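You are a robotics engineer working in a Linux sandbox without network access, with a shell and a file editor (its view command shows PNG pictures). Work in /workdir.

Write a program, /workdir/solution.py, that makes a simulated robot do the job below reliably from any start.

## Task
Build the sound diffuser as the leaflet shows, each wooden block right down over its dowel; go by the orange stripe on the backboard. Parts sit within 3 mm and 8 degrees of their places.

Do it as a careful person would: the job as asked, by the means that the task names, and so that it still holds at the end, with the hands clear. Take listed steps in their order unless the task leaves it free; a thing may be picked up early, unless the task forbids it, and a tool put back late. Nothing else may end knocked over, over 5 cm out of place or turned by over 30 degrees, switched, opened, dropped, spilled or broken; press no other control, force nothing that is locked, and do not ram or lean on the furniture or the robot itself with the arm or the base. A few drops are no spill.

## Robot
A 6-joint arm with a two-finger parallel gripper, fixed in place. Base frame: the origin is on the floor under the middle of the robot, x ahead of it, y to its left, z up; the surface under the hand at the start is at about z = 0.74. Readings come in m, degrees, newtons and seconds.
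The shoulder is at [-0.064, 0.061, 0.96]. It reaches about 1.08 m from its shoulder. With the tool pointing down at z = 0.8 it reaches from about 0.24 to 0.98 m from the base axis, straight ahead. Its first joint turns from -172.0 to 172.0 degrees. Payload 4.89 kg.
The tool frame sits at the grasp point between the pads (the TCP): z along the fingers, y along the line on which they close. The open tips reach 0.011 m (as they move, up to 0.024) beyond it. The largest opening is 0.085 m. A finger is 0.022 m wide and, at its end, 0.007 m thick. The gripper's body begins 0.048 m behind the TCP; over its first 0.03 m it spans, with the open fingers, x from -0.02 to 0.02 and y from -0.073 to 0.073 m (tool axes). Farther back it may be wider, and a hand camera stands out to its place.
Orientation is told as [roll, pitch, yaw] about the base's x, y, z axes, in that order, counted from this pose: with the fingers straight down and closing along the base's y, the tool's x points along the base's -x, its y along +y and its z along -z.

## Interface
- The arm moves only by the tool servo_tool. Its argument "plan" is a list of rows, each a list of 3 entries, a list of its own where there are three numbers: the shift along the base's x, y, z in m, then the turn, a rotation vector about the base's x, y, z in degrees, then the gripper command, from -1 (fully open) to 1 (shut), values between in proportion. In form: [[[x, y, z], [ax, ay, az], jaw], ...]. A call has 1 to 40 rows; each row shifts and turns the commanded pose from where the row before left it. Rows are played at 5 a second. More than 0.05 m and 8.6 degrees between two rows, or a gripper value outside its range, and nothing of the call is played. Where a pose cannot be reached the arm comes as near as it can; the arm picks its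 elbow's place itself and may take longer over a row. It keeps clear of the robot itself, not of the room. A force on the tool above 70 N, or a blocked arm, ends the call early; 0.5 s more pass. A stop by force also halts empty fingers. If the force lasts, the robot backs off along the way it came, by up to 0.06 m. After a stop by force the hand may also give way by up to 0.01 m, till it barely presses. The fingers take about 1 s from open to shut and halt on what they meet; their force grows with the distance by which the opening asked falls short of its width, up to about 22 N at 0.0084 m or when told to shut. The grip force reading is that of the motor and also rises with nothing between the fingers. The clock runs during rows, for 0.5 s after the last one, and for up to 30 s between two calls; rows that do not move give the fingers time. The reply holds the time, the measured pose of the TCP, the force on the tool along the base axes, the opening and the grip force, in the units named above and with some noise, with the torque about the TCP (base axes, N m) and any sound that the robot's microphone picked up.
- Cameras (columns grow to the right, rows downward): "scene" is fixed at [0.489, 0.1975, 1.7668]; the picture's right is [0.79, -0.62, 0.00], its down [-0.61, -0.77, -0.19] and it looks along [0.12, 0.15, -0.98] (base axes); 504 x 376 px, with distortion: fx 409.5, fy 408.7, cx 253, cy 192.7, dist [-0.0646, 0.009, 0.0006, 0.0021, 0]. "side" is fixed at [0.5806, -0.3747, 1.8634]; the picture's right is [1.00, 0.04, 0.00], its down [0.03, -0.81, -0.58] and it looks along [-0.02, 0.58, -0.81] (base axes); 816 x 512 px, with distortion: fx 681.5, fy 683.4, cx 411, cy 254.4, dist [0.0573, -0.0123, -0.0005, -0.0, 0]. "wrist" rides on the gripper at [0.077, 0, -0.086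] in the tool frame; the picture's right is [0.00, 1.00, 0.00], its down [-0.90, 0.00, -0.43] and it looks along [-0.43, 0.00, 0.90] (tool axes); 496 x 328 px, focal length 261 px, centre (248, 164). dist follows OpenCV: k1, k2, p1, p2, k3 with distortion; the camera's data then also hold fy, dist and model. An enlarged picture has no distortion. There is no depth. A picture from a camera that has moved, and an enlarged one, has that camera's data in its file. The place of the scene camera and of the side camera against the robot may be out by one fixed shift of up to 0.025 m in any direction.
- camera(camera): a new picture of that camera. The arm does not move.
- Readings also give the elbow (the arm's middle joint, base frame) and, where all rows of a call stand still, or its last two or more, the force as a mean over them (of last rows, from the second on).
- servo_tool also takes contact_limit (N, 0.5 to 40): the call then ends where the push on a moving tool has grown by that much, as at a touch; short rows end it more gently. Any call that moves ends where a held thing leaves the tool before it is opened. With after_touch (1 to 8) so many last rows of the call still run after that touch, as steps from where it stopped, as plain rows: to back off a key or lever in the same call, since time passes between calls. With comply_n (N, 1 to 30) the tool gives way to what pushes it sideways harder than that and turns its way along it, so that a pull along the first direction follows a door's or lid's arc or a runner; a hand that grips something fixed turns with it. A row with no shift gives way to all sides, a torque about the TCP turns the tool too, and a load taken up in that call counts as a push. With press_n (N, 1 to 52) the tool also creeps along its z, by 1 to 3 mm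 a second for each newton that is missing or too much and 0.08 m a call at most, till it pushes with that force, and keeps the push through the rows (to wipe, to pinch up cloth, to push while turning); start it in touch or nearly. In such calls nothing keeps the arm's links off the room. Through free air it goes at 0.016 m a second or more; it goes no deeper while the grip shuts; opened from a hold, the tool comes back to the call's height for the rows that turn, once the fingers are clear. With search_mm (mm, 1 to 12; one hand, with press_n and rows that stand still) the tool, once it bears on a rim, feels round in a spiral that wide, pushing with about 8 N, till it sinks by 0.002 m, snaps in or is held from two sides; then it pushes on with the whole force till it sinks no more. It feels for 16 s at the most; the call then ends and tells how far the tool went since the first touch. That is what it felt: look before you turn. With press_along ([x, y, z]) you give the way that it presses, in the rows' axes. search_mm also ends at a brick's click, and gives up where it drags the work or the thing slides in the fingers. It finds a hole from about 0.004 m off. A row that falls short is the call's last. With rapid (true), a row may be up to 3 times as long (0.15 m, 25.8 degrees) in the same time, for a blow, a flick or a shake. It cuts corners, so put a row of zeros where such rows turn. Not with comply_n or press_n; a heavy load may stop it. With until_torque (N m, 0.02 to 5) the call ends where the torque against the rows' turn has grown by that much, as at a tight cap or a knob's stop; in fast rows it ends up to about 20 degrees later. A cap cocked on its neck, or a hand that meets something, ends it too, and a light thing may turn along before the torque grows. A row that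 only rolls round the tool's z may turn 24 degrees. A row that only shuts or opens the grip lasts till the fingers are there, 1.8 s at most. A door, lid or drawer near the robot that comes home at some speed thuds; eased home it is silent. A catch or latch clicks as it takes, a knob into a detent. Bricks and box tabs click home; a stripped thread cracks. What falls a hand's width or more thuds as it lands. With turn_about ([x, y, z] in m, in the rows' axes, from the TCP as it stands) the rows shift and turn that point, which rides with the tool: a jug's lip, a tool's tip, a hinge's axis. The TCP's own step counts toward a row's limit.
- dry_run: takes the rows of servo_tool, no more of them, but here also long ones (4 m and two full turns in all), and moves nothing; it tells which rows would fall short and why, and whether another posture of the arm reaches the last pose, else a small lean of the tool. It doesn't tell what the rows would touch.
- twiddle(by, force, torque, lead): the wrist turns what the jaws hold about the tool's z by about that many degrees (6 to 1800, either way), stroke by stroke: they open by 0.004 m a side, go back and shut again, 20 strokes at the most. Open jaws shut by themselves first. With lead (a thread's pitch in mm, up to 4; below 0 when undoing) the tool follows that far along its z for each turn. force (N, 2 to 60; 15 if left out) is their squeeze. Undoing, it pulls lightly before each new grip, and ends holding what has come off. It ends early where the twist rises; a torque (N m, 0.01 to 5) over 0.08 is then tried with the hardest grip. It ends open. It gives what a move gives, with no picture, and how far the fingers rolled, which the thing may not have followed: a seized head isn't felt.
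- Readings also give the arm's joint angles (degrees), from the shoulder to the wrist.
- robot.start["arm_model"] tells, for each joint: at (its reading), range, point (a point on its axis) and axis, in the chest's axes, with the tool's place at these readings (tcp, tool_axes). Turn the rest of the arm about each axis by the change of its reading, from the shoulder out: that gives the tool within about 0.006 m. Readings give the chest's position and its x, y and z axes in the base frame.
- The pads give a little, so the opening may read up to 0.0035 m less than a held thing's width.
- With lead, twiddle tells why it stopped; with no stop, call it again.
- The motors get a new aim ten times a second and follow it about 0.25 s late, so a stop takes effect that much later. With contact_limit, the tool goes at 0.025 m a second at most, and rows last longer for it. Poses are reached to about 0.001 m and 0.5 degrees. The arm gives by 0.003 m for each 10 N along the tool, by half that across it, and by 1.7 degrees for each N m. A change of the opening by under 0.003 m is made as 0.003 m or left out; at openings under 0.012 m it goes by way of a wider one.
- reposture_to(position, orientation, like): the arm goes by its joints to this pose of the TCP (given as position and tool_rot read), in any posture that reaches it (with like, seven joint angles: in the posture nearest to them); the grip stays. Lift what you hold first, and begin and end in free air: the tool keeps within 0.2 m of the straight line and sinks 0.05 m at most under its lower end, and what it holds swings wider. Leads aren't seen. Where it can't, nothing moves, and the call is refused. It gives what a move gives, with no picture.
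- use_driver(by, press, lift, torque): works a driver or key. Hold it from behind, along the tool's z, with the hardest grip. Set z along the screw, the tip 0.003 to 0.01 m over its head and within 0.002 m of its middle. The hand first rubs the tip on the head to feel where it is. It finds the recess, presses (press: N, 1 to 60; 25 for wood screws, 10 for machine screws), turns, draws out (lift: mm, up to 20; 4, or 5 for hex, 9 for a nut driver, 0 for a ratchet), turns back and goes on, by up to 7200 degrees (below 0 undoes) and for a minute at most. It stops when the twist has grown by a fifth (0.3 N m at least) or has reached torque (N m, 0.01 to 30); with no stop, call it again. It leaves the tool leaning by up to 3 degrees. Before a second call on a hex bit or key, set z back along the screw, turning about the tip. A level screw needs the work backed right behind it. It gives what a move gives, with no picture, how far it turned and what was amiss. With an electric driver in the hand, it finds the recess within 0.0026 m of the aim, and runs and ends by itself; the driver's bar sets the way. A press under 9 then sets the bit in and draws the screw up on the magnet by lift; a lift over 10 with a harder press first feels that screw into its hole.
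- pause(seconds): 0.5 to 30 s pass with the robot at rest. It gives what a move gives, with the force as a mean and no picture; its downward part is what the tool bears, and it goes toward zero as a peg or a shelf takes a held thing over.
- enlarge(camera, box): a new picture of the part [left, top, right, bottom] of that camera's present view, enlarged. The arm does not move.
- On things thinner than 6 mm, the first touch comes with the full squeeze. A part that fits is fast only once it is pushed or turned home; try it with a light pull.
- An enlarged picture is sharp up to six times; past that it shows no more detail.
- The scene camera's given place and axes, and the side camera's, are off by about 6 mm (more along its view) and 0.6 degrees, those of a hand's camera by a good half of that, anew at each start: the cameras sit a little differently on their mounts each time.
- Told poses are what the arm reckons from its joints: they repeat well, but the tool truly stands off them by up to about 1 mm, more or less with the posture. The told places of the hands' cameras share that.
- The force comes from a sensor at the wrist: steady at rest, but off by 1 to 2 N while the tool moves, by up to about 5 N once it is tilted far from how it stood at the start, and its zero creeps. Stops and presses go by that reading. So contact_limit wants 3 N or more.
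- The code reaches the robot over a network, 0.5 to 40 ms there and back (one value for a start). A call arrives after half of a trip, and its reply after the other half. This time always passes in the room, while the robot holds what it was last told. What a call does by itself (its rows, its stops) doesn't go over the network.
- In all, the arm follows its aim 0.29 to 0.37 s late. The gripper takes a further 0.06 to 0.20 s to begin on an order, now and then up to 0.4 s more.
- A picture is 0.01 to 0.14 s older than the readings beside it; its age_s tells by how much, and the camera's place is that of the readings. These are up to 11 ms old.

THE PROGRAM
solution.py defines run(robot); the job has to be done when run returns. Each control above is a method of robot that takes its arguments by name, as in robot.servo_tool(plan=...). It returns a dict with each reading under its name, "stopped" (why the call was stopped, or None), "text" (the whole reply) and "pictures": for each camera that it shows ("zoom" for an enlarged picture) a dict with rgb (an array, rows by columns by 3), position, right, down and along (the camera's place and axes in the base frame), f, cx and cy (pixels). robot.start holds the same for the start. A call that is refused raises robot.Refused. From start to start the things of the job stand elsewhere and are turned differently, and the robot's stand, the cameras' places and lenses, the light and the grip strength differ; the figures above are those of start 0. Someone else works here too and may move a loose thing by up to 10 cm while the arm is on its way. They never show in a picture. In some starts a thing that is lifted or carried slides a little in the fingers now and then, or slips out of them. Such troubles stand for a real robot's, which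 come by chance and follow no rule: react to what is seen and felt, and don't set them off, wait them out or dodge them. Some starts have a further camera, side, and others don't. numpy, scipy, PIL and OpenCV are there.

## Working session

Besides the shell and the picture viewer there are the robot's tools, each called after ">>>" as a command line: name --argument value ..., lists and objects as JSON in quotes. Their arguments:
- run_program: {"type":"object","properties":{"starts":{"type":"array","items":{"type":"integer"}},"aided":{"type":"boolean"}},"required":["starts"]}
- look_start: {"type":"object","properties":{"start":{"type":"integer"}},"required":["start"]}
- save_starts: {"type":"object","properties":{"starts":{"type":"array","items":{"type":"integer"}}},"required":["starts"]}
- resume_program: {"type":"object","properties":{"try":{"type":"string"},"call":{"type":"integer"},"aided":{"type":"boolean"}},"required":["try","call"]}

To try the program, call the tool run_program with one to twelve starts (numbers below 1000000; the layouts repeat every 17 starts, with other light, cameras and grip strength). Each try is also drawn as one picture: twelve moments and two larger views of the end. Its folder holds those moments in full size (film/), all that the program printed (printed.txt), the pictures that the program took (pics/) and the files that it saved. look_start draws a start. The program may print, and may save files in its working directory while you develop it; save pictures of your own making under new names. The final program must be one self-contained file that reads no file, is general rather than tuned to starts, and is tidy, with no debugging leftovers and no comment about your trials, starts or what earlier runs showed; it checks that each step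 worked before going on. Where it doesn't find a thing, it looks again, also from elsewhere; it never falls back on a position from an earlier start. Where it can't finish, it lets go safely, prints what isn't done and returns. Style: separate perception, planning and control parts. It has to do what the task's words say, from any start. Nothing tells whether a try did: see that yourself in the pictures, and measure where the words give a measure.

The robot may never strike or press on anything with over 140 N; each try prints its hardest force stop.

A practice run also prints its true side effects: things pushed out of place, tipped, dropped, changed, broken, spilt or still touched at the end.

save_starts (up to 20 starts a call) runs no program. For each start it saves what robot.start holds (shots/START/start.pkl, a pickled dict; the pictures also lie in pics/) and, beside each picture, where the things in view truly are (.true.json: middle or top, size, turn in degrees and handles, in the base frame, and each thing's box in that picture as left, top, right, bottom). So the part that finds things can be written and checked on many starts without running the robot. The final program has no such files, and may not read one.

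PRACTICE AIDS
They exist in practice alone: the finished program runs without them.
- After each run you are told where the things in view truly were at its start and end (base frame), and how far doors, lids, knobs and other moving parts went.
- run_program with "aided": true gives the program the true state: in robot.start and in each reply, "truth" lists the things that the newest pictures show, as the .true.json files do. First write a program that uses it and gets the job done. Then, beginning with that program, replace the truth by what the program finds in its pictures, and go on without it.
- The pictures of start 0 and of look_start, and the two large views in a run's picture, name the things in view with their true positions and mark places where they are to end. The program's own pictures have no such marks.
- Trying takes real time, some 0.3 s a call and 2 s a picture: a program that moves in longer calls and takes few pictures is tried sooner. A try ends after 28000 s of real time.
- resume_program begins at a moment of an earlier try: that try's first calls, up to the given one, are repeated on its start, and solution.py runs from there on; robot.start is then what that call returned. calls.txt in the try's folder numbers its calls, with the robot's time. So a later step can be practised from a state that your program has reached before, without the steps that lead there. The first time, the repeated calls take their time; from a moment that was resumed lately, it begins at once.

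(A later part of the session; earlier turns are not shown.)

View /workdir/v/m.png

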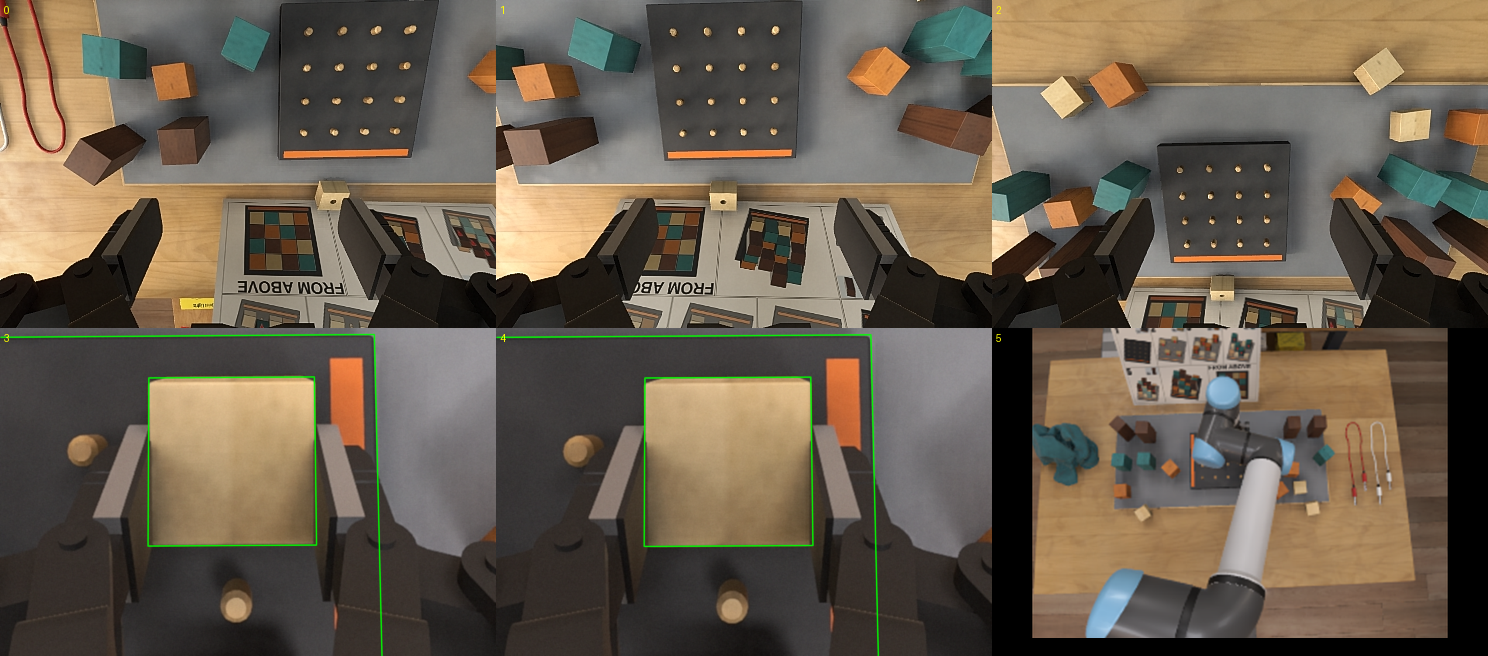

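```bash
cd /workdir && ls && wc -l src/*.py && cat build.sh && cat src/a_geometry.py
```

```text
base.py
build.sh
cal.pkl
data.py
lib.py
mont.py
pics
runs
shots
solution.py
src
start0
summ.py
t1.py
t2.py
t3.py
t4.py
t5.py
t6.py
t7.py
t8.py
t9.py
t_util.py
v
  276 src/a_geometry.py
  357 src/b_vision.py
  140 src/c_find.py
   72 src/d_leaflet.py
  192 src/e_blocks.py
  151 src/f_eyes.py
  417 src/g_planning.py
   78 src/h_control.py
  346 src/i_job.py
   69 src/z_debug.py
 2098 total
#!/bin/bash
cd /workdir; cat src/[a-y]_*.py > lib.py
if [ "$1" = dbg ]; then cat lib.py src/z_debug.py > solution.py; else cp lib.py solution.py; fi
"""Builds the sound diffuser: reads the leaflet's plan and sets each block over its dowel.

Parts: known sizes, geometry, perception, planning, control and the job itself.
Lengths are in metres, angles in degrees, poses are 4 x 4 matrices in the base frame.
"""
import copy
import functools
import itertools
from dataclasses import dataclass, field

import cv2
import numpy as np
from scipy.optimize import least_squares
from scipy.spatial.transform import Rotation

# ======================================================================================
# Known sizes
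# ======================================================================================

KINDS = ("cream", "orange", "teal", "brown")  # in the order of the leaflet's steps
HEIGHT = {"cream": 0.025, "orange": 0.050, "teal": 0.075, "brown": 0.100}
SIDE = 0.038
HOLE_RADIUS = 0.0045

# The backboard's frame lies in its top face, amid the dowels, with the stripe toward -y.
PITCH = 0.040
DOWEL_RADIUS, DOWEL_HEIGHT, DOWEL_CHAMFER = 0.004, 0.012, 0.001
SLAB_LOW, SLAB_HIGH = (-0.092, -0.100, -0.018), (0.092, 0.092, 0.0)
STRIPE_LOW, STRIPE_HIGH = (-0.0859, -0.0967, 0.0), (0.0859, -0.087, 0.0004)
CELLS = tuple(itertools.product(range(4), range(4)))  # (column, row from the stripe)
MAT_THICKNESS = 0.011
MAT_RIM = 0.009
PLAN_SCALE = 0.525  # of the leaflet's view from above
SHEET_LOW, SHEET_HIGH = (-0.340, -0.070, -0.030), (0.092, 0.238, 0.003)  # round that view
TABLE_Z = 0.74

CAMERA_PLACE = np.array([0.077, 0.0, -0.086])  # the wrist camera in the tool frame
CAMERA_SIGHT = np.array([-0.26, 0.0, 0.966])  # amid the part of its view that the fingers leave free
FULL_OPENING = 0.085


# ======================================================================================
# Geometry
# ======================================================================================

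UP = np.array([0.0, 0.0, 1.0])
FINGERS_DOWN = np.diag([-1.0, 1.0, -1.0])
CORNERS = np.array(list(itertools.product((-1.0, 1.0), repeat=3)))


def unit(vectors):
    return vectors / (np.linalg.norm(vectors, axis=-1, keepdims=True) + 1e-12)


def turn(vector):
    """Rotation matrices of rotation vectors."""
    return Rotation.from_rotvec(vector, degrees=True).as_matrix()


def turn_vector(matrix):
    return Rotation.from_matrix(matrix).as_rotvec(degrees=True)


def angle_between(a, b):
    return float(np.degrees(np.arccos(np.clip(unit(a) @ unit(b), -1, 1))))


def heading(vector):
    return float(np.degrees(np.arctan2(vector[1], vector[0])))


def level_direction(angle):
    return np.array([np.cos(np.radians(angle)), np.sin(np.radians(angle)), 0.0])


def wrap(angle, period=360.0):
    return (angle + period / 2) % period - period / 2


def make_pose(position=(0, 0, 0), axes=np.eye(3)):
    pose = np.eye(4)
    pose[:3, :3], pose[:3, 3] = axes, position
    return pose


def inverse(pose):
    return make_pose(-pose[:3, :3].T @ pose[:3, 3], pose[:3, :3].T)


def carry(pose, points):
    """Points of the pose's own frame, told in the outer frame."""
    return np.asarray(points) @ pose[:3, :3].T + pose[:3, 3]


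def shifted(pose, shift):
    return make_pose(pose[:3, 3] + shift, pose[:3, :3])


def nudged(pose, shift, rotation):
    """The pose shifted, and turned about its own origin, both in the outer axes."""
    return make_pose(pose[:3, 3] + shift, turn(rotation) @ pose[:3, :3])


def distance(a, b):
    return float(np.linalg.norm(a[:3, 3] - b[:3, 3]))


def tool_axes(yaw, pitch=0.0, roll=0.0):
    return Rotation.from_euler("ZYX", [yaw, pitch, roll], degrees=True).as_matrix() @ FINGERS_DOWN


@dataclass
class Box:
    pose: np.ndarray
    half: np.ndarray

    @staticmethod
    def between(low, high):
        low, high = np.array(low, float), np.array(high, float)
        return Box(make_pose((low + high) / 2), np.abs(high - low) / 2)

    def moved(self, pose):
        return Box(pose @ self.pose, self.half)

    def grown(self, margin):
        return Box(self.pose, self.half + margin)

    def corners(self):
        return carry(self.pose, CORNERS * self.half)

    def entry(self, origin, rays):
        """For rays from one origin: the multiple of each at which it enters the box."""
        start = carry(inverse(self.pose), origin)
        local = rays @ self.pose[:3, :3]
        local[np.abs(local) < 1e-9] = 1e-9
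        middle, spread = -start / local, self.half / np.abs(local)
        enter, leave = (middle - spread).max(-1), (middle + spread).min(-1)
        return np.where((enter < leave) & (leave > 0), enter, np.inf)


def gaps(poses, halves, obstacles):
    """Least gap between the boxes (poses, halves) and each obstacle, by separating axes."""
    other_poses = np.array([box.pose for box in obstacles])
    other_halves = np.array([box.half for box in obstacles])
    offsets = poses[:, None, :3, 3] - other_poses[None, :, :3, 3]
    outside = np.abs(np.einsum("nmi,mij->nmj", offsets, other_poses[:, :3, :3])) - other_halves
    gap = np.linalg.norm(np.maximum(outside, 0), axis=2) - np.linalg.norm(halves, axis=1)[:, None]
    n, m = np.nonzero(gap < 0.03)
    mine, theirs = poses[n, :3, :3], other_poses[m, :3, :3]
    a, b = mine.transpose(0, 2, 1), theirs.transpose(0, 2, 1)
    crossed = np.cross(a[:, :, None], b[:, None]).reshape(-1, 9, 3)
    axes = np.concatenate([a, b, crossed], axis=1)
    sound = np.linalg.norm(axes, axis=2) > 1e-3
    axes = unit(axes)
    apart = (np.abs(axes @ offsets[n, m][:, :, None]) - np.abs(axes @ mine) @ halves[n][:, :, None]
             - np.abs(axes @ theirs) @ other_halves[m][:, :, None])[..., 0]
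    gap[n, m] = np.maximum(gap[n, m], np.where(sound, apart, -np.inf).max(1, initial=-np.inf))
    return gap.min(0)


def tip_reach(opening):
    """How far the finger tips stand beyond the TCP."""
    return float(np.interp(opening, [0.0, 0.038, 0.056, 0.085], [0.024, 0.0225, 0.0195, 0.011]))


@functools.lru_cache(maxsize=None)
def finger_boxes(opening):
    """Pads first, then the links behind them, in the tool frame."""
    tip, inner = tip_reach(opening), opening / 2
    parts = [(0.011, inner, inner + 0.0075, 0.0, 0.038),
             (0.008, inner + 0.007, inner + 0.0145, 0.006, 0.040),
             (0.014, inner, inner + 0.035, 0.038, 0.058),
             (0.019, inner, max(0.066, inner + 0.035), 0.054, 0.082),
             (0.020, inner - 0.010, 0.076, 0.080, 0.112)]
    return [Box.between((-x, side * y0, tip - back), (x, side * y1, tip - front))
            for x, y0, y1, front, back in parts for side in (-1, 1)]


@functools.lru_cache(maxsize=None)
def hand_boxes(opening):
    """Fingers, palm, body, plug and camera, in the tool frame."""
    return finger_boxes(opening) + [
        Box.between((-0.019, -0.030, -0.090), (0.019, 0.030, tip_reach(opening) - 0.046)),
        Box.between((-0.039, -0.039, -0.200), (0.039, 0.039, -0.088)),
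        Box.between((-0.058, -0.016, -0.130), (-0.033, 0.016, -0.086)),
        Box.between((0.039, -0.015, -0.125), (0.101, 0.015, -0.084))]


def block_half(kind):
    return np.array([SIDE, SIDE, HEIGHT[kind]]) / 2


def cell_place(cell):
    return np.array([(cell[0] - 1.5) * PITCH, (cell[1] - 1.5) * PITCH, 0.0])


def seat_pose(cell, kind):
    """A block right down over its dowel, in the backboard's frame."""
    return make_pose(cell_place(cell) + UP * HEIGHT[kind] / 2)


@dataclass(eq=False)
class Block:
    """The frame lies in the block's middle; the hole is in the face toward -z."""
    kind: str
    pose: np.ndarray
    hole_known: bool = False

    def moved(self, pose):
        return Block(self.kind, pose @ self.pose, self.hole_known)

    @property
    def box(self):
        return Box(self.pose, block_half(self.kind))

    @property
    def centre(self):
        return self.pose[:3, 3]

    @property
    def foot(self):
        return carry(self.pose, -UP * HEIGHT[self.kind] / 2)

    @property
    def tilt(self):
        return angle_between(self.pose[:3, 2], UP)


@dataclass
class World:
    """What the robot believes about the things on the table."""
    board: np.ndarray = None
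    plan: dict = field(default_factory=dict)  # the kind that belongs in each cell
    seated: dict = field(default_factory=dict)  # the kind that is in each filled cell
    loose: list = field(default_factory=list)
    held: Block = None  # in the tool frame
    leaflet: Box = None
    mat: Box = None

    @property
    def mat_z(self):
        return self.board[2, 3] + SLAB_LOW[2]

    @property
    def table_z(self):
        return self.mat_z - MAT_THICKNESS

    def open_cells(self, kind):
        return [cell for cell in CELLS if self.plan[cell] == kind and cell not in self.seated]

    def missing(self, kind):
        """How many blocks of a kind are not accounted for."""
        at_hand = self.loose + [self.held] * (self.held is not None)
        return max(0, len(self.open_cells(kind)) - sum(block.kind == kind for block in at_hand))

    def seat(self, cell):
        return Block(self.plan[cell], self.board @ seat_pose(cell, self.plan[cell]))

    def slab(self):
        return Box.between(SLAB_LOW, SLAB_HIGH).moved(self.board)

    def block_boxes(self, but=None):
        """All loose and seated blocks, but for one block or one cell."""
        return ([block.box for block in self.loose if block is not but]
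                + [self.seat(cell).box for cell in self.seated if cell != but])

    def screens(self, but=None):
        """What may hide a block."""
        return self.block_boxes(but) + [self.slab()] + [self.leaflet] * (self.leaflet is not None)

    def obstacles(self, but=None):
        half = np.array([DOWEL_RADIUS, DOWEL_RADIUS, DOWEL_HEIGHT / 2])
        dowels = [Box(self.board @ make_pose(cell_place(cell) + UP * half[2]), half)
                  for cell in CELLS if cell not in self.seated and cell != but]
        table = Box.between((-2, -2, 0), (2, 2, self.table_z))
        return self.screens(but) + dowels + [table] + [self.mat] * (self.mat is not None)
```

```bash
cd /workdir && cat src/b_vision.py src/c_find.py
```

```text
# ======================================================================================
# Perception: pictures, models and fitting
# ======================================================================================

# Hue (degrees) and saturation in the plane of log(R/G), log(B/G):
# hue, its tolerance, then the saturation's ramp up and ramp down.
COLOURS = {
    "cream": (-66.0, 14.0, (0.10, 0.18, 0.48, 0.62)),
    "cream top": (-67.0, 14.0, (0.10, 0.18, 0.36, 0.43)),
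    "orange": (-53.0, 11.0, (0.45, 0.60, 2.50, 3.00)),
    "teal": (184.0, 22.0, (0.10, 0.22, 2.50, 3.00)),
    "brown": (-35.0, 14.0, (0.08, 0.17, 0.70, 0.90)),
    "wood": (-62.0, 14.0, (0.12, 0.22, 0.62, 0.80)),
    "grey": (0.0, 1e6, (-1.0, -0.5, 0.11, 0.18)),
}
LOG_FLOOR = 6.0


def blurred(image, sigma):
    return cv2.GaussianBlur(image, (0, 0), sigma)


def box_blurred(image, width):
    return cv2.blur(image, (int(width) // 2 * 2 + 1,) * 2)


def lookup(image, pixels):
    """The image's values at continuous pixel coordinates of any shape (..., 2)."""
    flat = (pixels.reshape(-1, 2) - 0.5).astype(np.float32)
    width = 1024
    padded = np.zeros((len(flat) + width - len(flat) % width, 2), np.float32)
    padded[:len(flat)] = flat
    values = cv2.remap(image, padded.reshape(-1, width, 2), None, cv2.INTER_LINEAR,
                       borderMode=cv2.BORDER_REPLICATE)
    return values.reshape(len(padded), -1)[:len(flat)].reshape(pixels.shape[:-1] + image.shape[2:])


def log_chroma(rgb):
    logs = np.log(rgb + LOG_FLOOR)
    return np.stack([logs[..., 0] - logs[..., 1], logs[..., 2] - logs[..., 1]], -1)


def colour_likeness(chroma, burnt, name):
    """From 0 to 1; where the red channel is burnt out, the true red may be any higher."""
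    hue, tolerance, ramp = COLOURS[name]
    red, blue = chroma[..., 0], chroma[..., 1]
    if name in ("cream", "cream top", "orange", "wood"):
        red = np.where(burnt, np.maximum(red, blue / np.tan(np.radians(hue))), red)
    off = wrap(np.degrees(np.arctan2(blue, red)) - hue) / tolerance
    strength = np.interp(np.hypot(red, blue), ramp, [0, 1, 1, 0])
    return (strength / (1 + off ** 4)).astype(np.float32)


class Picture:
    """One camera picture with its geometry, and maps that are worked out on demand."""

    def __init__(self, shot, hand=(), cast=(0.0, 0.0)):
        self.rgb = np.asarray(shot["rgb"], np.float32)
        self.size = np.array(self.rgb.shape[1::-1])
        axes = Rotation.from_matrix(np.array([shot["right"], shot["down"], shot["along"]]).T)
        self.pose = make_pose(shot["position"], axes.as_matrix())
        self.focal = np.array([shot["f"], shot.get("fy", shot["f"])], float)
        self.centre = np.array([shot["cx"], shot["cy"]], float)
        self.radial = list(shot["dist"][:2]) if "dist" in shot else None
        self.hand = list(hand)
        self.cast = np.array(cast, np.float32)
        self._maps = {}

    @property
    def position(self):
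        return self.pose[:3, 3]

    def moved(self, pose):
        """The same picture, told in another frame."""
        other = copy.copy(self)
        other.pose, other.hand = pose @ self.pose, [box.moved(pose) for box in self.hand]
        return other

    def project(self, points):
        """Pixels and depths of points."""
        local = (points - self.position) @ self.pose[:3, :3]
        flat = local[..., :2] / np.maximum(local[..., 2:], 1e-3)
        if self.radial:
            r2 = np.minimum((flat ** 2).sum(-1, keepdims=True), 1.5)
            flat = flat * (1 + self.radial[0] * r2 + self.radial[1] * r2 ** 2)
        return flat * self.focal + self.centre, local[..., 2]

    def rays(self, pixels):
        """Rays of unit depth through pixels, leaving out the lens's distortion."""
        flat = (np.asarray(pixels, float) - self.centre) / self.focal
        return np.concatenate([flat, np.ones_like(flat[..., :1])], -1) @ self.pose[:3, :3].T

    def contains(self, pixels, margin=3.0):
        return ((pixels > margin) & (pixels < self.size - margin)).all(-1)

    def scale_at(self, point):
        """Pixels per metre."""
        return self.focal[0] / max(float(self.project(point)[1]), 0.05)

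    def shows(self, points, screens=()):
        """Which points lie in the picture and behind neither the hand nor a screen."""
        pixels, depth = self.project(points)
        seen = self.contains(pixels) & (depth > 0.03)
        for box in self.hand + list(screens):
            seen &= box.entry(self.position, points - self.position) > 0.995
        return seen

    def depth_map(self, screens):
        """Depth of the hand and the screens, at half the picture's resolution."""
        depth = np.full(self.size[::-1] // 2, 9.0, np.float32)
        for box in self.hand + list(screens):
            pixels, depths = self.project(box.corners())
            low = np.clip(pixels.min(0) // 2, 0, self.size // 2).astype(int)
            high = np.clip(pixels.max(0) // 2 + 1, 0, self.size // 2).astype(int)
            if depths.max() > 0.01 and (high > low).all():
                grid = np.stack(np.meshgrid(*map(np.arange, low, high)), -1) * 2 + 1.0
                part = depth[low[1]:high[1], low[0]:high[0]]
                np.minimum(part, box.entry(self.position, self.rays(grid)), out=part)
        return depth

    def open_to_view(self, depth_map, pixels, depth):
        cells = np.clip(pixels // 2, 0, self.size // 2 - 1).astype(np.intp)
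        return self.contains(pixels) & (depth < depth_map[cells[..., 1], cells[..., 0]] + 0.002)

    def set_cast(self, cast):
        self.cast = np.array(cast, np.float32)
        self._maps = {key: value for key, value in self._maps.items()
                      if key != "chroma" and key not in COLOURS}

    def _cached(self, key, make):
        if key not in self._maps:
            self._maps[key] = make()
        return self._maps[key]

    def chroma(self):
        return self._cached("chroma", lambda: log_chroma(blurred(self.rgb, 1.0)) - self.cast)

    def brightness(self):
        return self._cached("brightness",
                            lambda: np.log(blurred(self.rgb, 0.8).mean(2) + LOG_FLOOR))

    def colour(self, name):
        return self._cached(name, lambda: colour_likeness(self.chroma(), self.rgb[..., 0] > 245, name))

    def _thin_edges(self):
        logs = np.log(blurred(self.rgb, 1.1) + 2 * LOG_FLOOR)
        dx, dy = cv2.Sobel(logs, -1, 1, 0) / 8, cv2.Sobel(logs, -1, 0, 1) / 8
        xx, yy, xy = (dx * dx).mean(2), (dy * dy).mean(2), (dx * dy).mean(2)
        double = np.arctan2(2 * xy, xx - yy)
        slope = np.sqrt(np.hypot(xx - yy, 2 * xy))
        across = np.stack([np.cos(double / 2), np.sin(double / 2)], -1)
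        grid = np.stack(np.meshgrid(*map(np.arange, self.size)), -1) + 0.5
        ridge = (slope >= lookup(slope, grid + across * 0.8)) & (slope > lookup(slope, grid - across * 0.8))
        weight = ridge * slope ** 2 / (slope ** 2 + 0.012 ** 2)
        return np.stack([weight * np.cos(double), weight * np.sin(double)], -1).astype(np.float32)

    def edges(self, sigma):
        """Edge directions as doubled angles, spread so that a clear straight edge gives 1."""
        sigma = 2 ** (round(2 * np.log2(max(sigma, 1.0))) / 2)
        thin = self._cached("thin", self._thin_edges)
        return self._cached(sigma, lambda: blurred(thin, sigma) * np.float32(sigma * 2.5))


@dataclass
class Model:
    """Points on a thing's edges and coloured patches, in its own frame."""
    points: np.ndarray
    tangents: np.ndarray
    sides: np.ndarray  # two normals a point; it shows where one of them faces the camera
    weights: np.ndarray
    patches: np.ndarray
    normals: np.ndarray
    colours: np.ndarray

    def __add__(self, other):
        return Model(*map(np.concatenate, zip(vars(self).values(), vars(other).values())))


def box_model(box, colour, spacing, top_only=False, weight=1.0):
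    edges, patches, axes = [], [], np.eye(3)
    for along, (i, j) in ((0, (1, 2)), (1, (0, 2)), (2, (0, 1))):
        count = max(2, int(round(2 * box.half[along] / spacing)))
        for a, b in itertools.product((-1, 1), repeat=2):
            if top_only and (j != 2 or b < 0):
                continue
            for t in (np.arange(count) + 0.5) / count * 1.8 - 0.9:
                place = (axes[along] * t + axes[i] * a + axes[j] * b) * box.half
                edges.append((place, axes[along], (axes[i] * a, axes[j] * b)))
        for side in (-1, 1):
            if top_only and (along != 2 or side < 0):
                continue
            for a, b in itertools.product((-0.55, 0.55), repeat=2):
                place = (axes[along] * side + axes[i] * a + axes[j] * b) * box.half
                patches.append((place, axes[along] * side))
    points, tangents, sides = map(np.array, zip(*edges))
    places, normals = map(np.array, zip(*patches))
    turned = box.pose[:3, :3].T
    return Model(carry(box.pose, points), tangents @ turned, sides @ turned,
                 np.full(len(points), weight), carry(box.pose, places), normals @ turned,
                 np.array([colour] * len(places)))


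def block_model(kind, spacing):
    return box_model(Box(make_pose(), block_half(kind)), kind, spacing)


def dowel_model(cell):
    """The rim's far half, which stands out against the dark backboard."""
    outward = np.array([level_direction(a) for a in range(0, 360, 36)])
    top = cell_place(cell) + UP * DOWEL_HEIGHT
    facing = unit(0.12 * UP - outward)
    return Model(top + outward * DOWEL_RADIUS - UP * DOWEL_CHAMFER, np.cross(UP, outward),
                 np.stack([facing, facing], 1), np.full(len(outward), 0.5),
                 top[None], UP[None], np.array(["wood"]))


def board_model(seated, fine, dowel_rims):
    spacing = 0.008 if fine else 0.03
    slab = box_model(Box.between(SLAB_LOW, SLAB_HIGH), "grey", spacing, top_only=True)
    slab.patches = np.array([[x, y, 0] for x in (-0.086, 0.086) for y in (-0.04, 0.06)])
    stripe = box_model(Box.between(STRIPE_LOW, STRIPE_HIGH), "orange", spacing, top_only=True)
    model = slab + stripe
    for cell in CELLS:
        if cell in seated:
            box = Box(seat_pose(cell, seated[cell]), block_half(seated[cell]))
            part = box_model(box, seated[cell], spacing, top_only=not fine, weight=0.4)
        else:
            part = dowel_model(cell)
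            part.weights *= dowel_rims
        model = model + part
    return model


class Matcher:
    """Rates many poses of one model against some pictures at once."""

    def __init__(self, model, pictures, screens=()):
        self.model = model
        self.views = [(picture, picture.depth_map(screens)) for picture in pictures]

    def rate(self, poses, tolerance):
        """For each pose: how well the edges fit, how well the colours, and how much shows."""
        model = self.model
        axes = poses[:, :3, :3].transpose(0, 2, 1).astype(np.float32)
        places = poses[:, None, :3, 3].astype(np.float32)
        points, patches = model.points @ axes + places, model.patches @ axes + places
        ahead = points + 0.001 * (model.tangents @ axes)
        middle = np.median(places[:, 0], axis=0)
        sums = np.zeros((5, len(poses)))
        for picture, depth_map in self.views:
            eye = np.einsum("nij,nj->ni", axes, picture.position - places[:, 0])
            reach = np.linalg.norm(eye, axis=1, keepdims=True)
            a, b = [(eye @ model.sides[:, k].T - (model.sides[:, k] * model.points).sum(1)) / reach
                    for k in (0, 1)]
            pixels, depth = picture.project(points)
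            step = picture.project(ahead)[0] - pixels
            length = np.linalg.norm(step, axis=-1) + 1e-9
            scale = picture.scale_at(middle)
            weight = (np.maximum(a, b) > 0.05) * model.weights * length / (0.001 * scale)
            whole = weight.sum(1) + 1e-9
            weight = weight * picture.open_to_view(depth_map, pixels, depth)
            field_ = lookup(picture.edges(tolerance * scale), pixels)
            x, y = step[..., 0] / length, step[..., 1] / length
            fit = np.clip(field_[..., 0] * (y * y - x * x) - field_[..., 1] * 2 * x * y, 0, 1)
            sums[0] += (weight * fit).sum(1) / whole
            sums[1] += weight.sum(1) / whole

            pixels, depth = picture.project(patches)
            facing = (eye @ model.normals.T - (model.normals * model.patches).sum(1)) / reach
            weight = np.maximum(facing - 0.1, 0) * picture.open_to_view(depth_map, pixels, depth)
            for name in set(model.colours):
                mine = model.colours == name
                sums[2] += (weight[:, mine] * lookup(picture.colour(name), pixels[:, mine])).sum(1)
            sums[3] += weight.sum(1)
        return sums[0] / (sums[1] + 0.005), sums[2] / (sums[3] + 0.05), sums[1]

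    def merit(self, poses, tolerance):
        edges, colour, shown = self.rate(poses, tolerance)
        enough = np.minimum(1.0, shown / (0.35 * min(len(self.views), 3)))
        return edges * (0.15 + 0.85 * colour) * enough

    def search(self, poses, shake, tolerances, rng, count=700, keep=50):
        """Anneals a population; shake holds the spreads of shift and turn per tolerance."""
        for tolerance in tolerances:
            merits = np.concatenate([self.merit(part, tolerance) for part in
                                     np.array_split(poses, 1 + len(poses) // 1500)])
            best = poses[np.argsort(-merits)[:keep]]
            poses = best[np.arange(count) % len(best)].copy()
            noise = rng.normal(size=(count, 6)) * shake * tolerance * rng.uniform(0.3, 1.2, (count, 1))
            noise[:len(best)] = 0
            poses[:, :3, 3] += noise[:, :3]
            poses[:, :3, :3] = turn(noise[:, 3:]) @ poses[:, :3, :3]
        return best


def measure_edges(picture, model, pose, screens, window):
    """Finds the model's edges within a window: model points, image normals, pixels, weights."""
    points = carry(pose, model.points)
    view = unit(carry(inverse(pose), picture.position) - model.points)
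    facing = np.einsum("nki,ni->nk", model.sides, view)
    use = (facing.max(1) > 0.08) & (np.abs(facing).min(1) > 0.04) & (model.weights > 0)
    use[use] = picture.shows(points[use], screens)
    pixels = picture.project(points[use])[0]
    tangent = unit(picture.project(points[use] + 0.001 * model.tangents[use] @ pose[:3, :3].T)[0] - pixels)
    normal = tangent[:, ::-1] * [1, -1]
    scale = picture.scale_at(pose[:3, 3])
    reach = max(window * scale, 1.5)
    offsets = np.arange(-np.ceil(reach) - 2, np.ceil(reach) + 2.1, 0.5)
    taps = np.linspace(-1, 1, 5) * max(0.001 * scale, 1.0)
    grid = (pixels[:, None, None] + offsets[None, :, None, None] * normal[:, None, None]
            + taps[None, None, :, None] * tangent[:, None, None])
    profile = lookup(picture.rgb, grid).mean(2)
    slope = np.linalg.norm(profile[:, 4:] - profile[:, :-4], axis=2) / np.sqrt(3)
    contrast = slope / (profile[:, 2:-2].mean(2) + 2 * LOG_FLOOR)
    offsets = offsets[2:-2]
    peak = np.zeros_like(slope, bool)
    peak[:, 1:-1] = (slope[:, 1:-1] >= slope[:, :-2]) & (slope[:, 1:-1] > slope[:, 2:])
    strength = peak * contrast / (contrast + 0.06)
    best = np.argmax(strength * np.exp(-0.5 * (offsets / reach) ** 2), axis=1).clip(1, len(offsets) - 2)
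    rows = np.arange(len(best))
    before, at, after = slope[rows, best - 1], slope[rows, best], slope[rows, best + 1]
    fine = np.clip(0.25 * (after - before) / np.maximum(2 * at - before - after, 1e-6), -0.25, 0.25)
    found = pixels + (offsets[best] + fine)[:, None] * normal
    return model.points[use], normal, found, strength[rows, best] * model.weights[use]


def refine(model, pose, pictures, screens=(), windows=(0.003, 0.002, 0.0015, 0.001, 0.001),
           stiffness=(1e-3,) * 6):
    """Draws the pose onto the pictures' edges.

    stiffness holds it to where it began, along and about the base axes, in units of one
    edge point for a millimetre or a degree.
    """
    units = np.array([0.001] * 3 + [1.0] * 3)
    total = np.zeros(6)
    for window in windows:
        found = [(picture, measure_edges(picture, model, pose, screens, window)) for picture in pictures]
        for _ in range(3):
            normal_matrix = np.diag(stiffness) + 0.01 * np.eye(6)
            pull = -np.array(stiffness) * total
            for picture, (own, normal, pixels, weight) in found:
                points = carry(pose, own)
                projected, depth = picture.project(points)
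                miss = ((pixels - projected) * normal).sum(1) * depth / picture.focal[0]
                flat = (projected - picture.centre) / picture.focal
                way = np.c_[normal, -(normal * flat).sum(1)] @ picture.pose[:3, :3].T
                rows = np.c_[way, np.radians(np.cross(points - pose[:3, 3], way)) * 1000]
                slack = max(0.35 * window, 0.5 / picture.scale_at(pose[:3, 3]))
                weight = weight / (1 + (miss / slack) ** 2)
                normal_matrix = normal_matrix + (rows * weight[:, None]).T @ rows
                pull = pull + (rows * weight[:, None]).T @ (miss * 1000)
            step = np.linalg.solve(normal_matrix, pull)
            total += step
            pose = nudged(pose, (step * units)[:3], step[3:])
    return pose


# ======================================================================================
# Perception: the backboard, the mat and the camera's mount
# ======================================================================================

LEVEL = (1e-3, 1e-3, 1e-3, 1e4, 1e4, 1e-3)
LEVEL_AT_HEIGHT = (1e-3, 1e-3, 1e4, 1e4, 1e4, 1e-3)


def search_board(pictures, seated, guess, spread, swing, rng, height_known=True, screens=()):
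    """The best pose within spread and swing of a guess, with its merit."""
    count = int(np.clip((spread / 0.005) ** 2 * swing / 2, 600, 20000))
    poses = np.repeat(guess[None], count, 0)
    poses[1:, :2, 3] += rng.uniform(-spread, spread, (count - 1, 2))
    poses[1:, :3, :3] = turn(rng.uniform(-swing, swing, (count - 1, 1)) * UP) @ guess[:3, :3]
    shake = np.array([1, 1, 0 if height_known else 1, 0, 0, 600.0])
    matcher = Matcher(board_model(seated, fine=False, dowel_rims=False), pictures, screens)
    best = matcher.search(poses, shake, (0.005, 0.004, 0.003, 0.002, 0.001), rng, 400, 30)[0]
    return track_board(pictures, seated, best, height_known, screens)


def track_board(pictures, seated, guess, height_known=True, screens=()):
    """The pose close to a guess, with its merit."""
    close = min(picture.scale_at(guess[:3, 3]) for picture in pictures) > 900
    model = board_model(seated, fine=True, dowel_rims=close)
    screens = list(screens) + [Box(guess @ seat_pose(cell, kind), block_half(kind) - 0.0003)
                               for cell, kind in seated.items()]
    pose = refine(model, guess, pictures, screens, stiffness=LEVEL_AT_HEIGHT if height_known else LEVEL)
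    edges, colour, shown = Matcher(model, pictures, screens).rate(pose[None], 0.0012 if seated else 0.0008)
    return pose, float(edges[0] * (0.3 + 0.7 * colour[0]) * min(1.0, shown[0] / 0.04))


def level_grid(centre, half, step):
    """Points of a level square grid, rows along y."""
    ticks = np.arange(-half, half, step)
    x, y = np.meshgrid(ticks, ticks)
    return np.stack([x, y, np.zeros_like(x)], -1) + centre


def peaks(image, count, radius, floor):
    """Row and column of the highest spots of a map that lie a radius apart."""
    image, found = image.astype(np.float32), []
    while len(found) < count and image.max() > floor:
        row, column = np.unravel_index(np.argmax(image), image.shape)
        found.append((row, column))
        cv2.circle(image, (int(column), int(row)), int(radius), floor, -1)
    return found


def spot_board(picture, rng):
    """Looks for the bare backboard anywhere in a picture, starting from dark grey patches."""
    height = TABLE_Z + MAT_THICKNESS - SLAB_LOW[2]
    ray = picture.rays(picture.size / 2)
    grid = level_grid(picture.position + ray * (height - picture.position[2]) / ray[2], 0.7, 0.004)
    pixels = picture.project(grid)[0]
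    light = np.clip(lookup(picture.brightness(), pixels), 3.6, None)
    dark = cv2.blur(light, (75, 75)) - cv2.blur(light, (43, 43))
    chroma = lookup(picture.chroma(), pixels) + picture.cast
    grey = (np.linalg.norm(chroma, axis=2) < 0.25) & picture.contains(pixels)
    best = (None, 0.0)
    for row, column in peaks(dark * cv2.blur(np.float32(grey), (43, 43)), 8, 18, 0.01):
        patch = chroma[max(row - 15, 0):row + 15, max(column - 15, 0):column + 15]
        picture.set_cast(np.median(patch, axis=(0, 1)))
        found = search_board([picture], {}, make_pose(grid[row, column]), 0.025, 180, rng, False)
        if found[1] > best[1] and abs(found[0][2, 3] - height) < 0.06:
            best = found
        if best[1] > 0.55:
            break
    return best


def fit_mount(pictures, poses):
    """The wrist camera's true place against its told one, and the backboard's pose.

    Each picture comes with the backboard's pose as that picture alone has it.
    """
    model = board_model({}, fine=True, dowel_rims=True)
    found = []
    for picture, pose in zip(pictures, poses):
        pose = refine(model, pose, [picture], windows=(0.0015, 0.001, 0.001))
        found.append((picture, *measure_edges(picture, model, pose, (), 0.001)))

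    def unpack(values):
        return (make_pose(values[:3] * 0.001, turn(values[3:6])),
                nudged(poses[0], values[6:9] * 0.001, UP * values[9]))

    def misses(values):
        mount, board = unpack(values)
        parts = [values[:3] / 5, values[3:6] / 0.5]
        for picture, own, normal, pixels, weight in found:
            points = carry(picture.pose @ inverse(mount) @ inverse(picture.pose) @ board, own)
            parts.append(((picture.project(points)[0] - pixels) * normal).sum(1) * np.sqrt(weight))
        return np.concatenate(parts)

    result = least_squares(misses, np.zeros(10), loss="soft_l1", f_scale=0.7)
    return (*unpack(result.x), float(np.median(np.abs(result.fun))))


def colour_cast(pictures, board):
    """The camera's cast, from the grey mat round the backboard."""
    ring = np.array([[x, y, SLAB_LOW[2]] for x in np.linspace(-0.115, 0.115, 12) for y in (-0.115, 0.11)])
    points = carry(board, np.concatenate([ring, ring[:, [1, 0, 2]]]))
    chroma = np.concatenate([
        lookup(picture.chroma(), picture.project(points[picture.shows(points)])[0]) + picture.cast
        for picture in pictures])
    return np.median(chroma[np.linalg.norm(chroma, axis=1) < 0.22], axis=0)



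def find_mat(pictures, world):
    """The rectangle round the backboard that holds the most grey and the least wood."""
    step, half = 0.004, 0.56
    grid = level_grid(np.r_[world.board[:2, 3], world.mat_z], half, step)
    total, count = np.zeros((2, *grid.shape[:2]), np.float32)
    for picture in pictures:
        pixels, depth = picture.project(grid)
        seen = picture.open_to_view(picture.depth_map(world.screens()), pixels, depth)
        total += seen * lookup(picture.colour("grey") - picture.colour("wood"), pixels)
        count += seen
    evidence = total / (count + 0.1) - 0.1
    middle = len(grid) // 2

    def best_span(line):
        low = middle - np.argmax(np.cumsum(line[middle::-1]))
        return low, middle + np.argmax(np.cumsum(line[middle:])) + 1

    def best_rectangle(yaw):
        spin = cv2.getRotationMatrix2D((middle, middle), yaw, 1.0)
        turned = cv2.warpAffine(evidence, spin, evidence.shape, borderValue=-0.1)
        rows = (middle - 32, middle + 32)
        for _ in range(3):
            columns = best_span(np.maximum(turned[slice(*rows)].sum(0), known_grey))
            rows = best_span(np.maximum(turned[:, slice(*columns)].sum(1), known_grey))
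        return turned[slice(*rows), slice(*columns)].sum(), yaw, columns, rows

    known_grey = np.where(np.abs(np.arange(len(grid)) - middle) * step < SLAB_HIGH[0], 1.0, -np.inf)
    _, yaw, columns, rows = max(map(best_rectangle, np.arange(0.0, 90.0, 1.0)))
    low, high = (np.array([columns, rows]).T - middle - 0.5) * step
    mat = Box.between((*(low - MAT_RIM), -MAT_THICKNESS), (*(high + MAT_RIM), 0.0))
    return mat.moved(make_pose(grid[middle, middle], turn(UP * yaw)))
```

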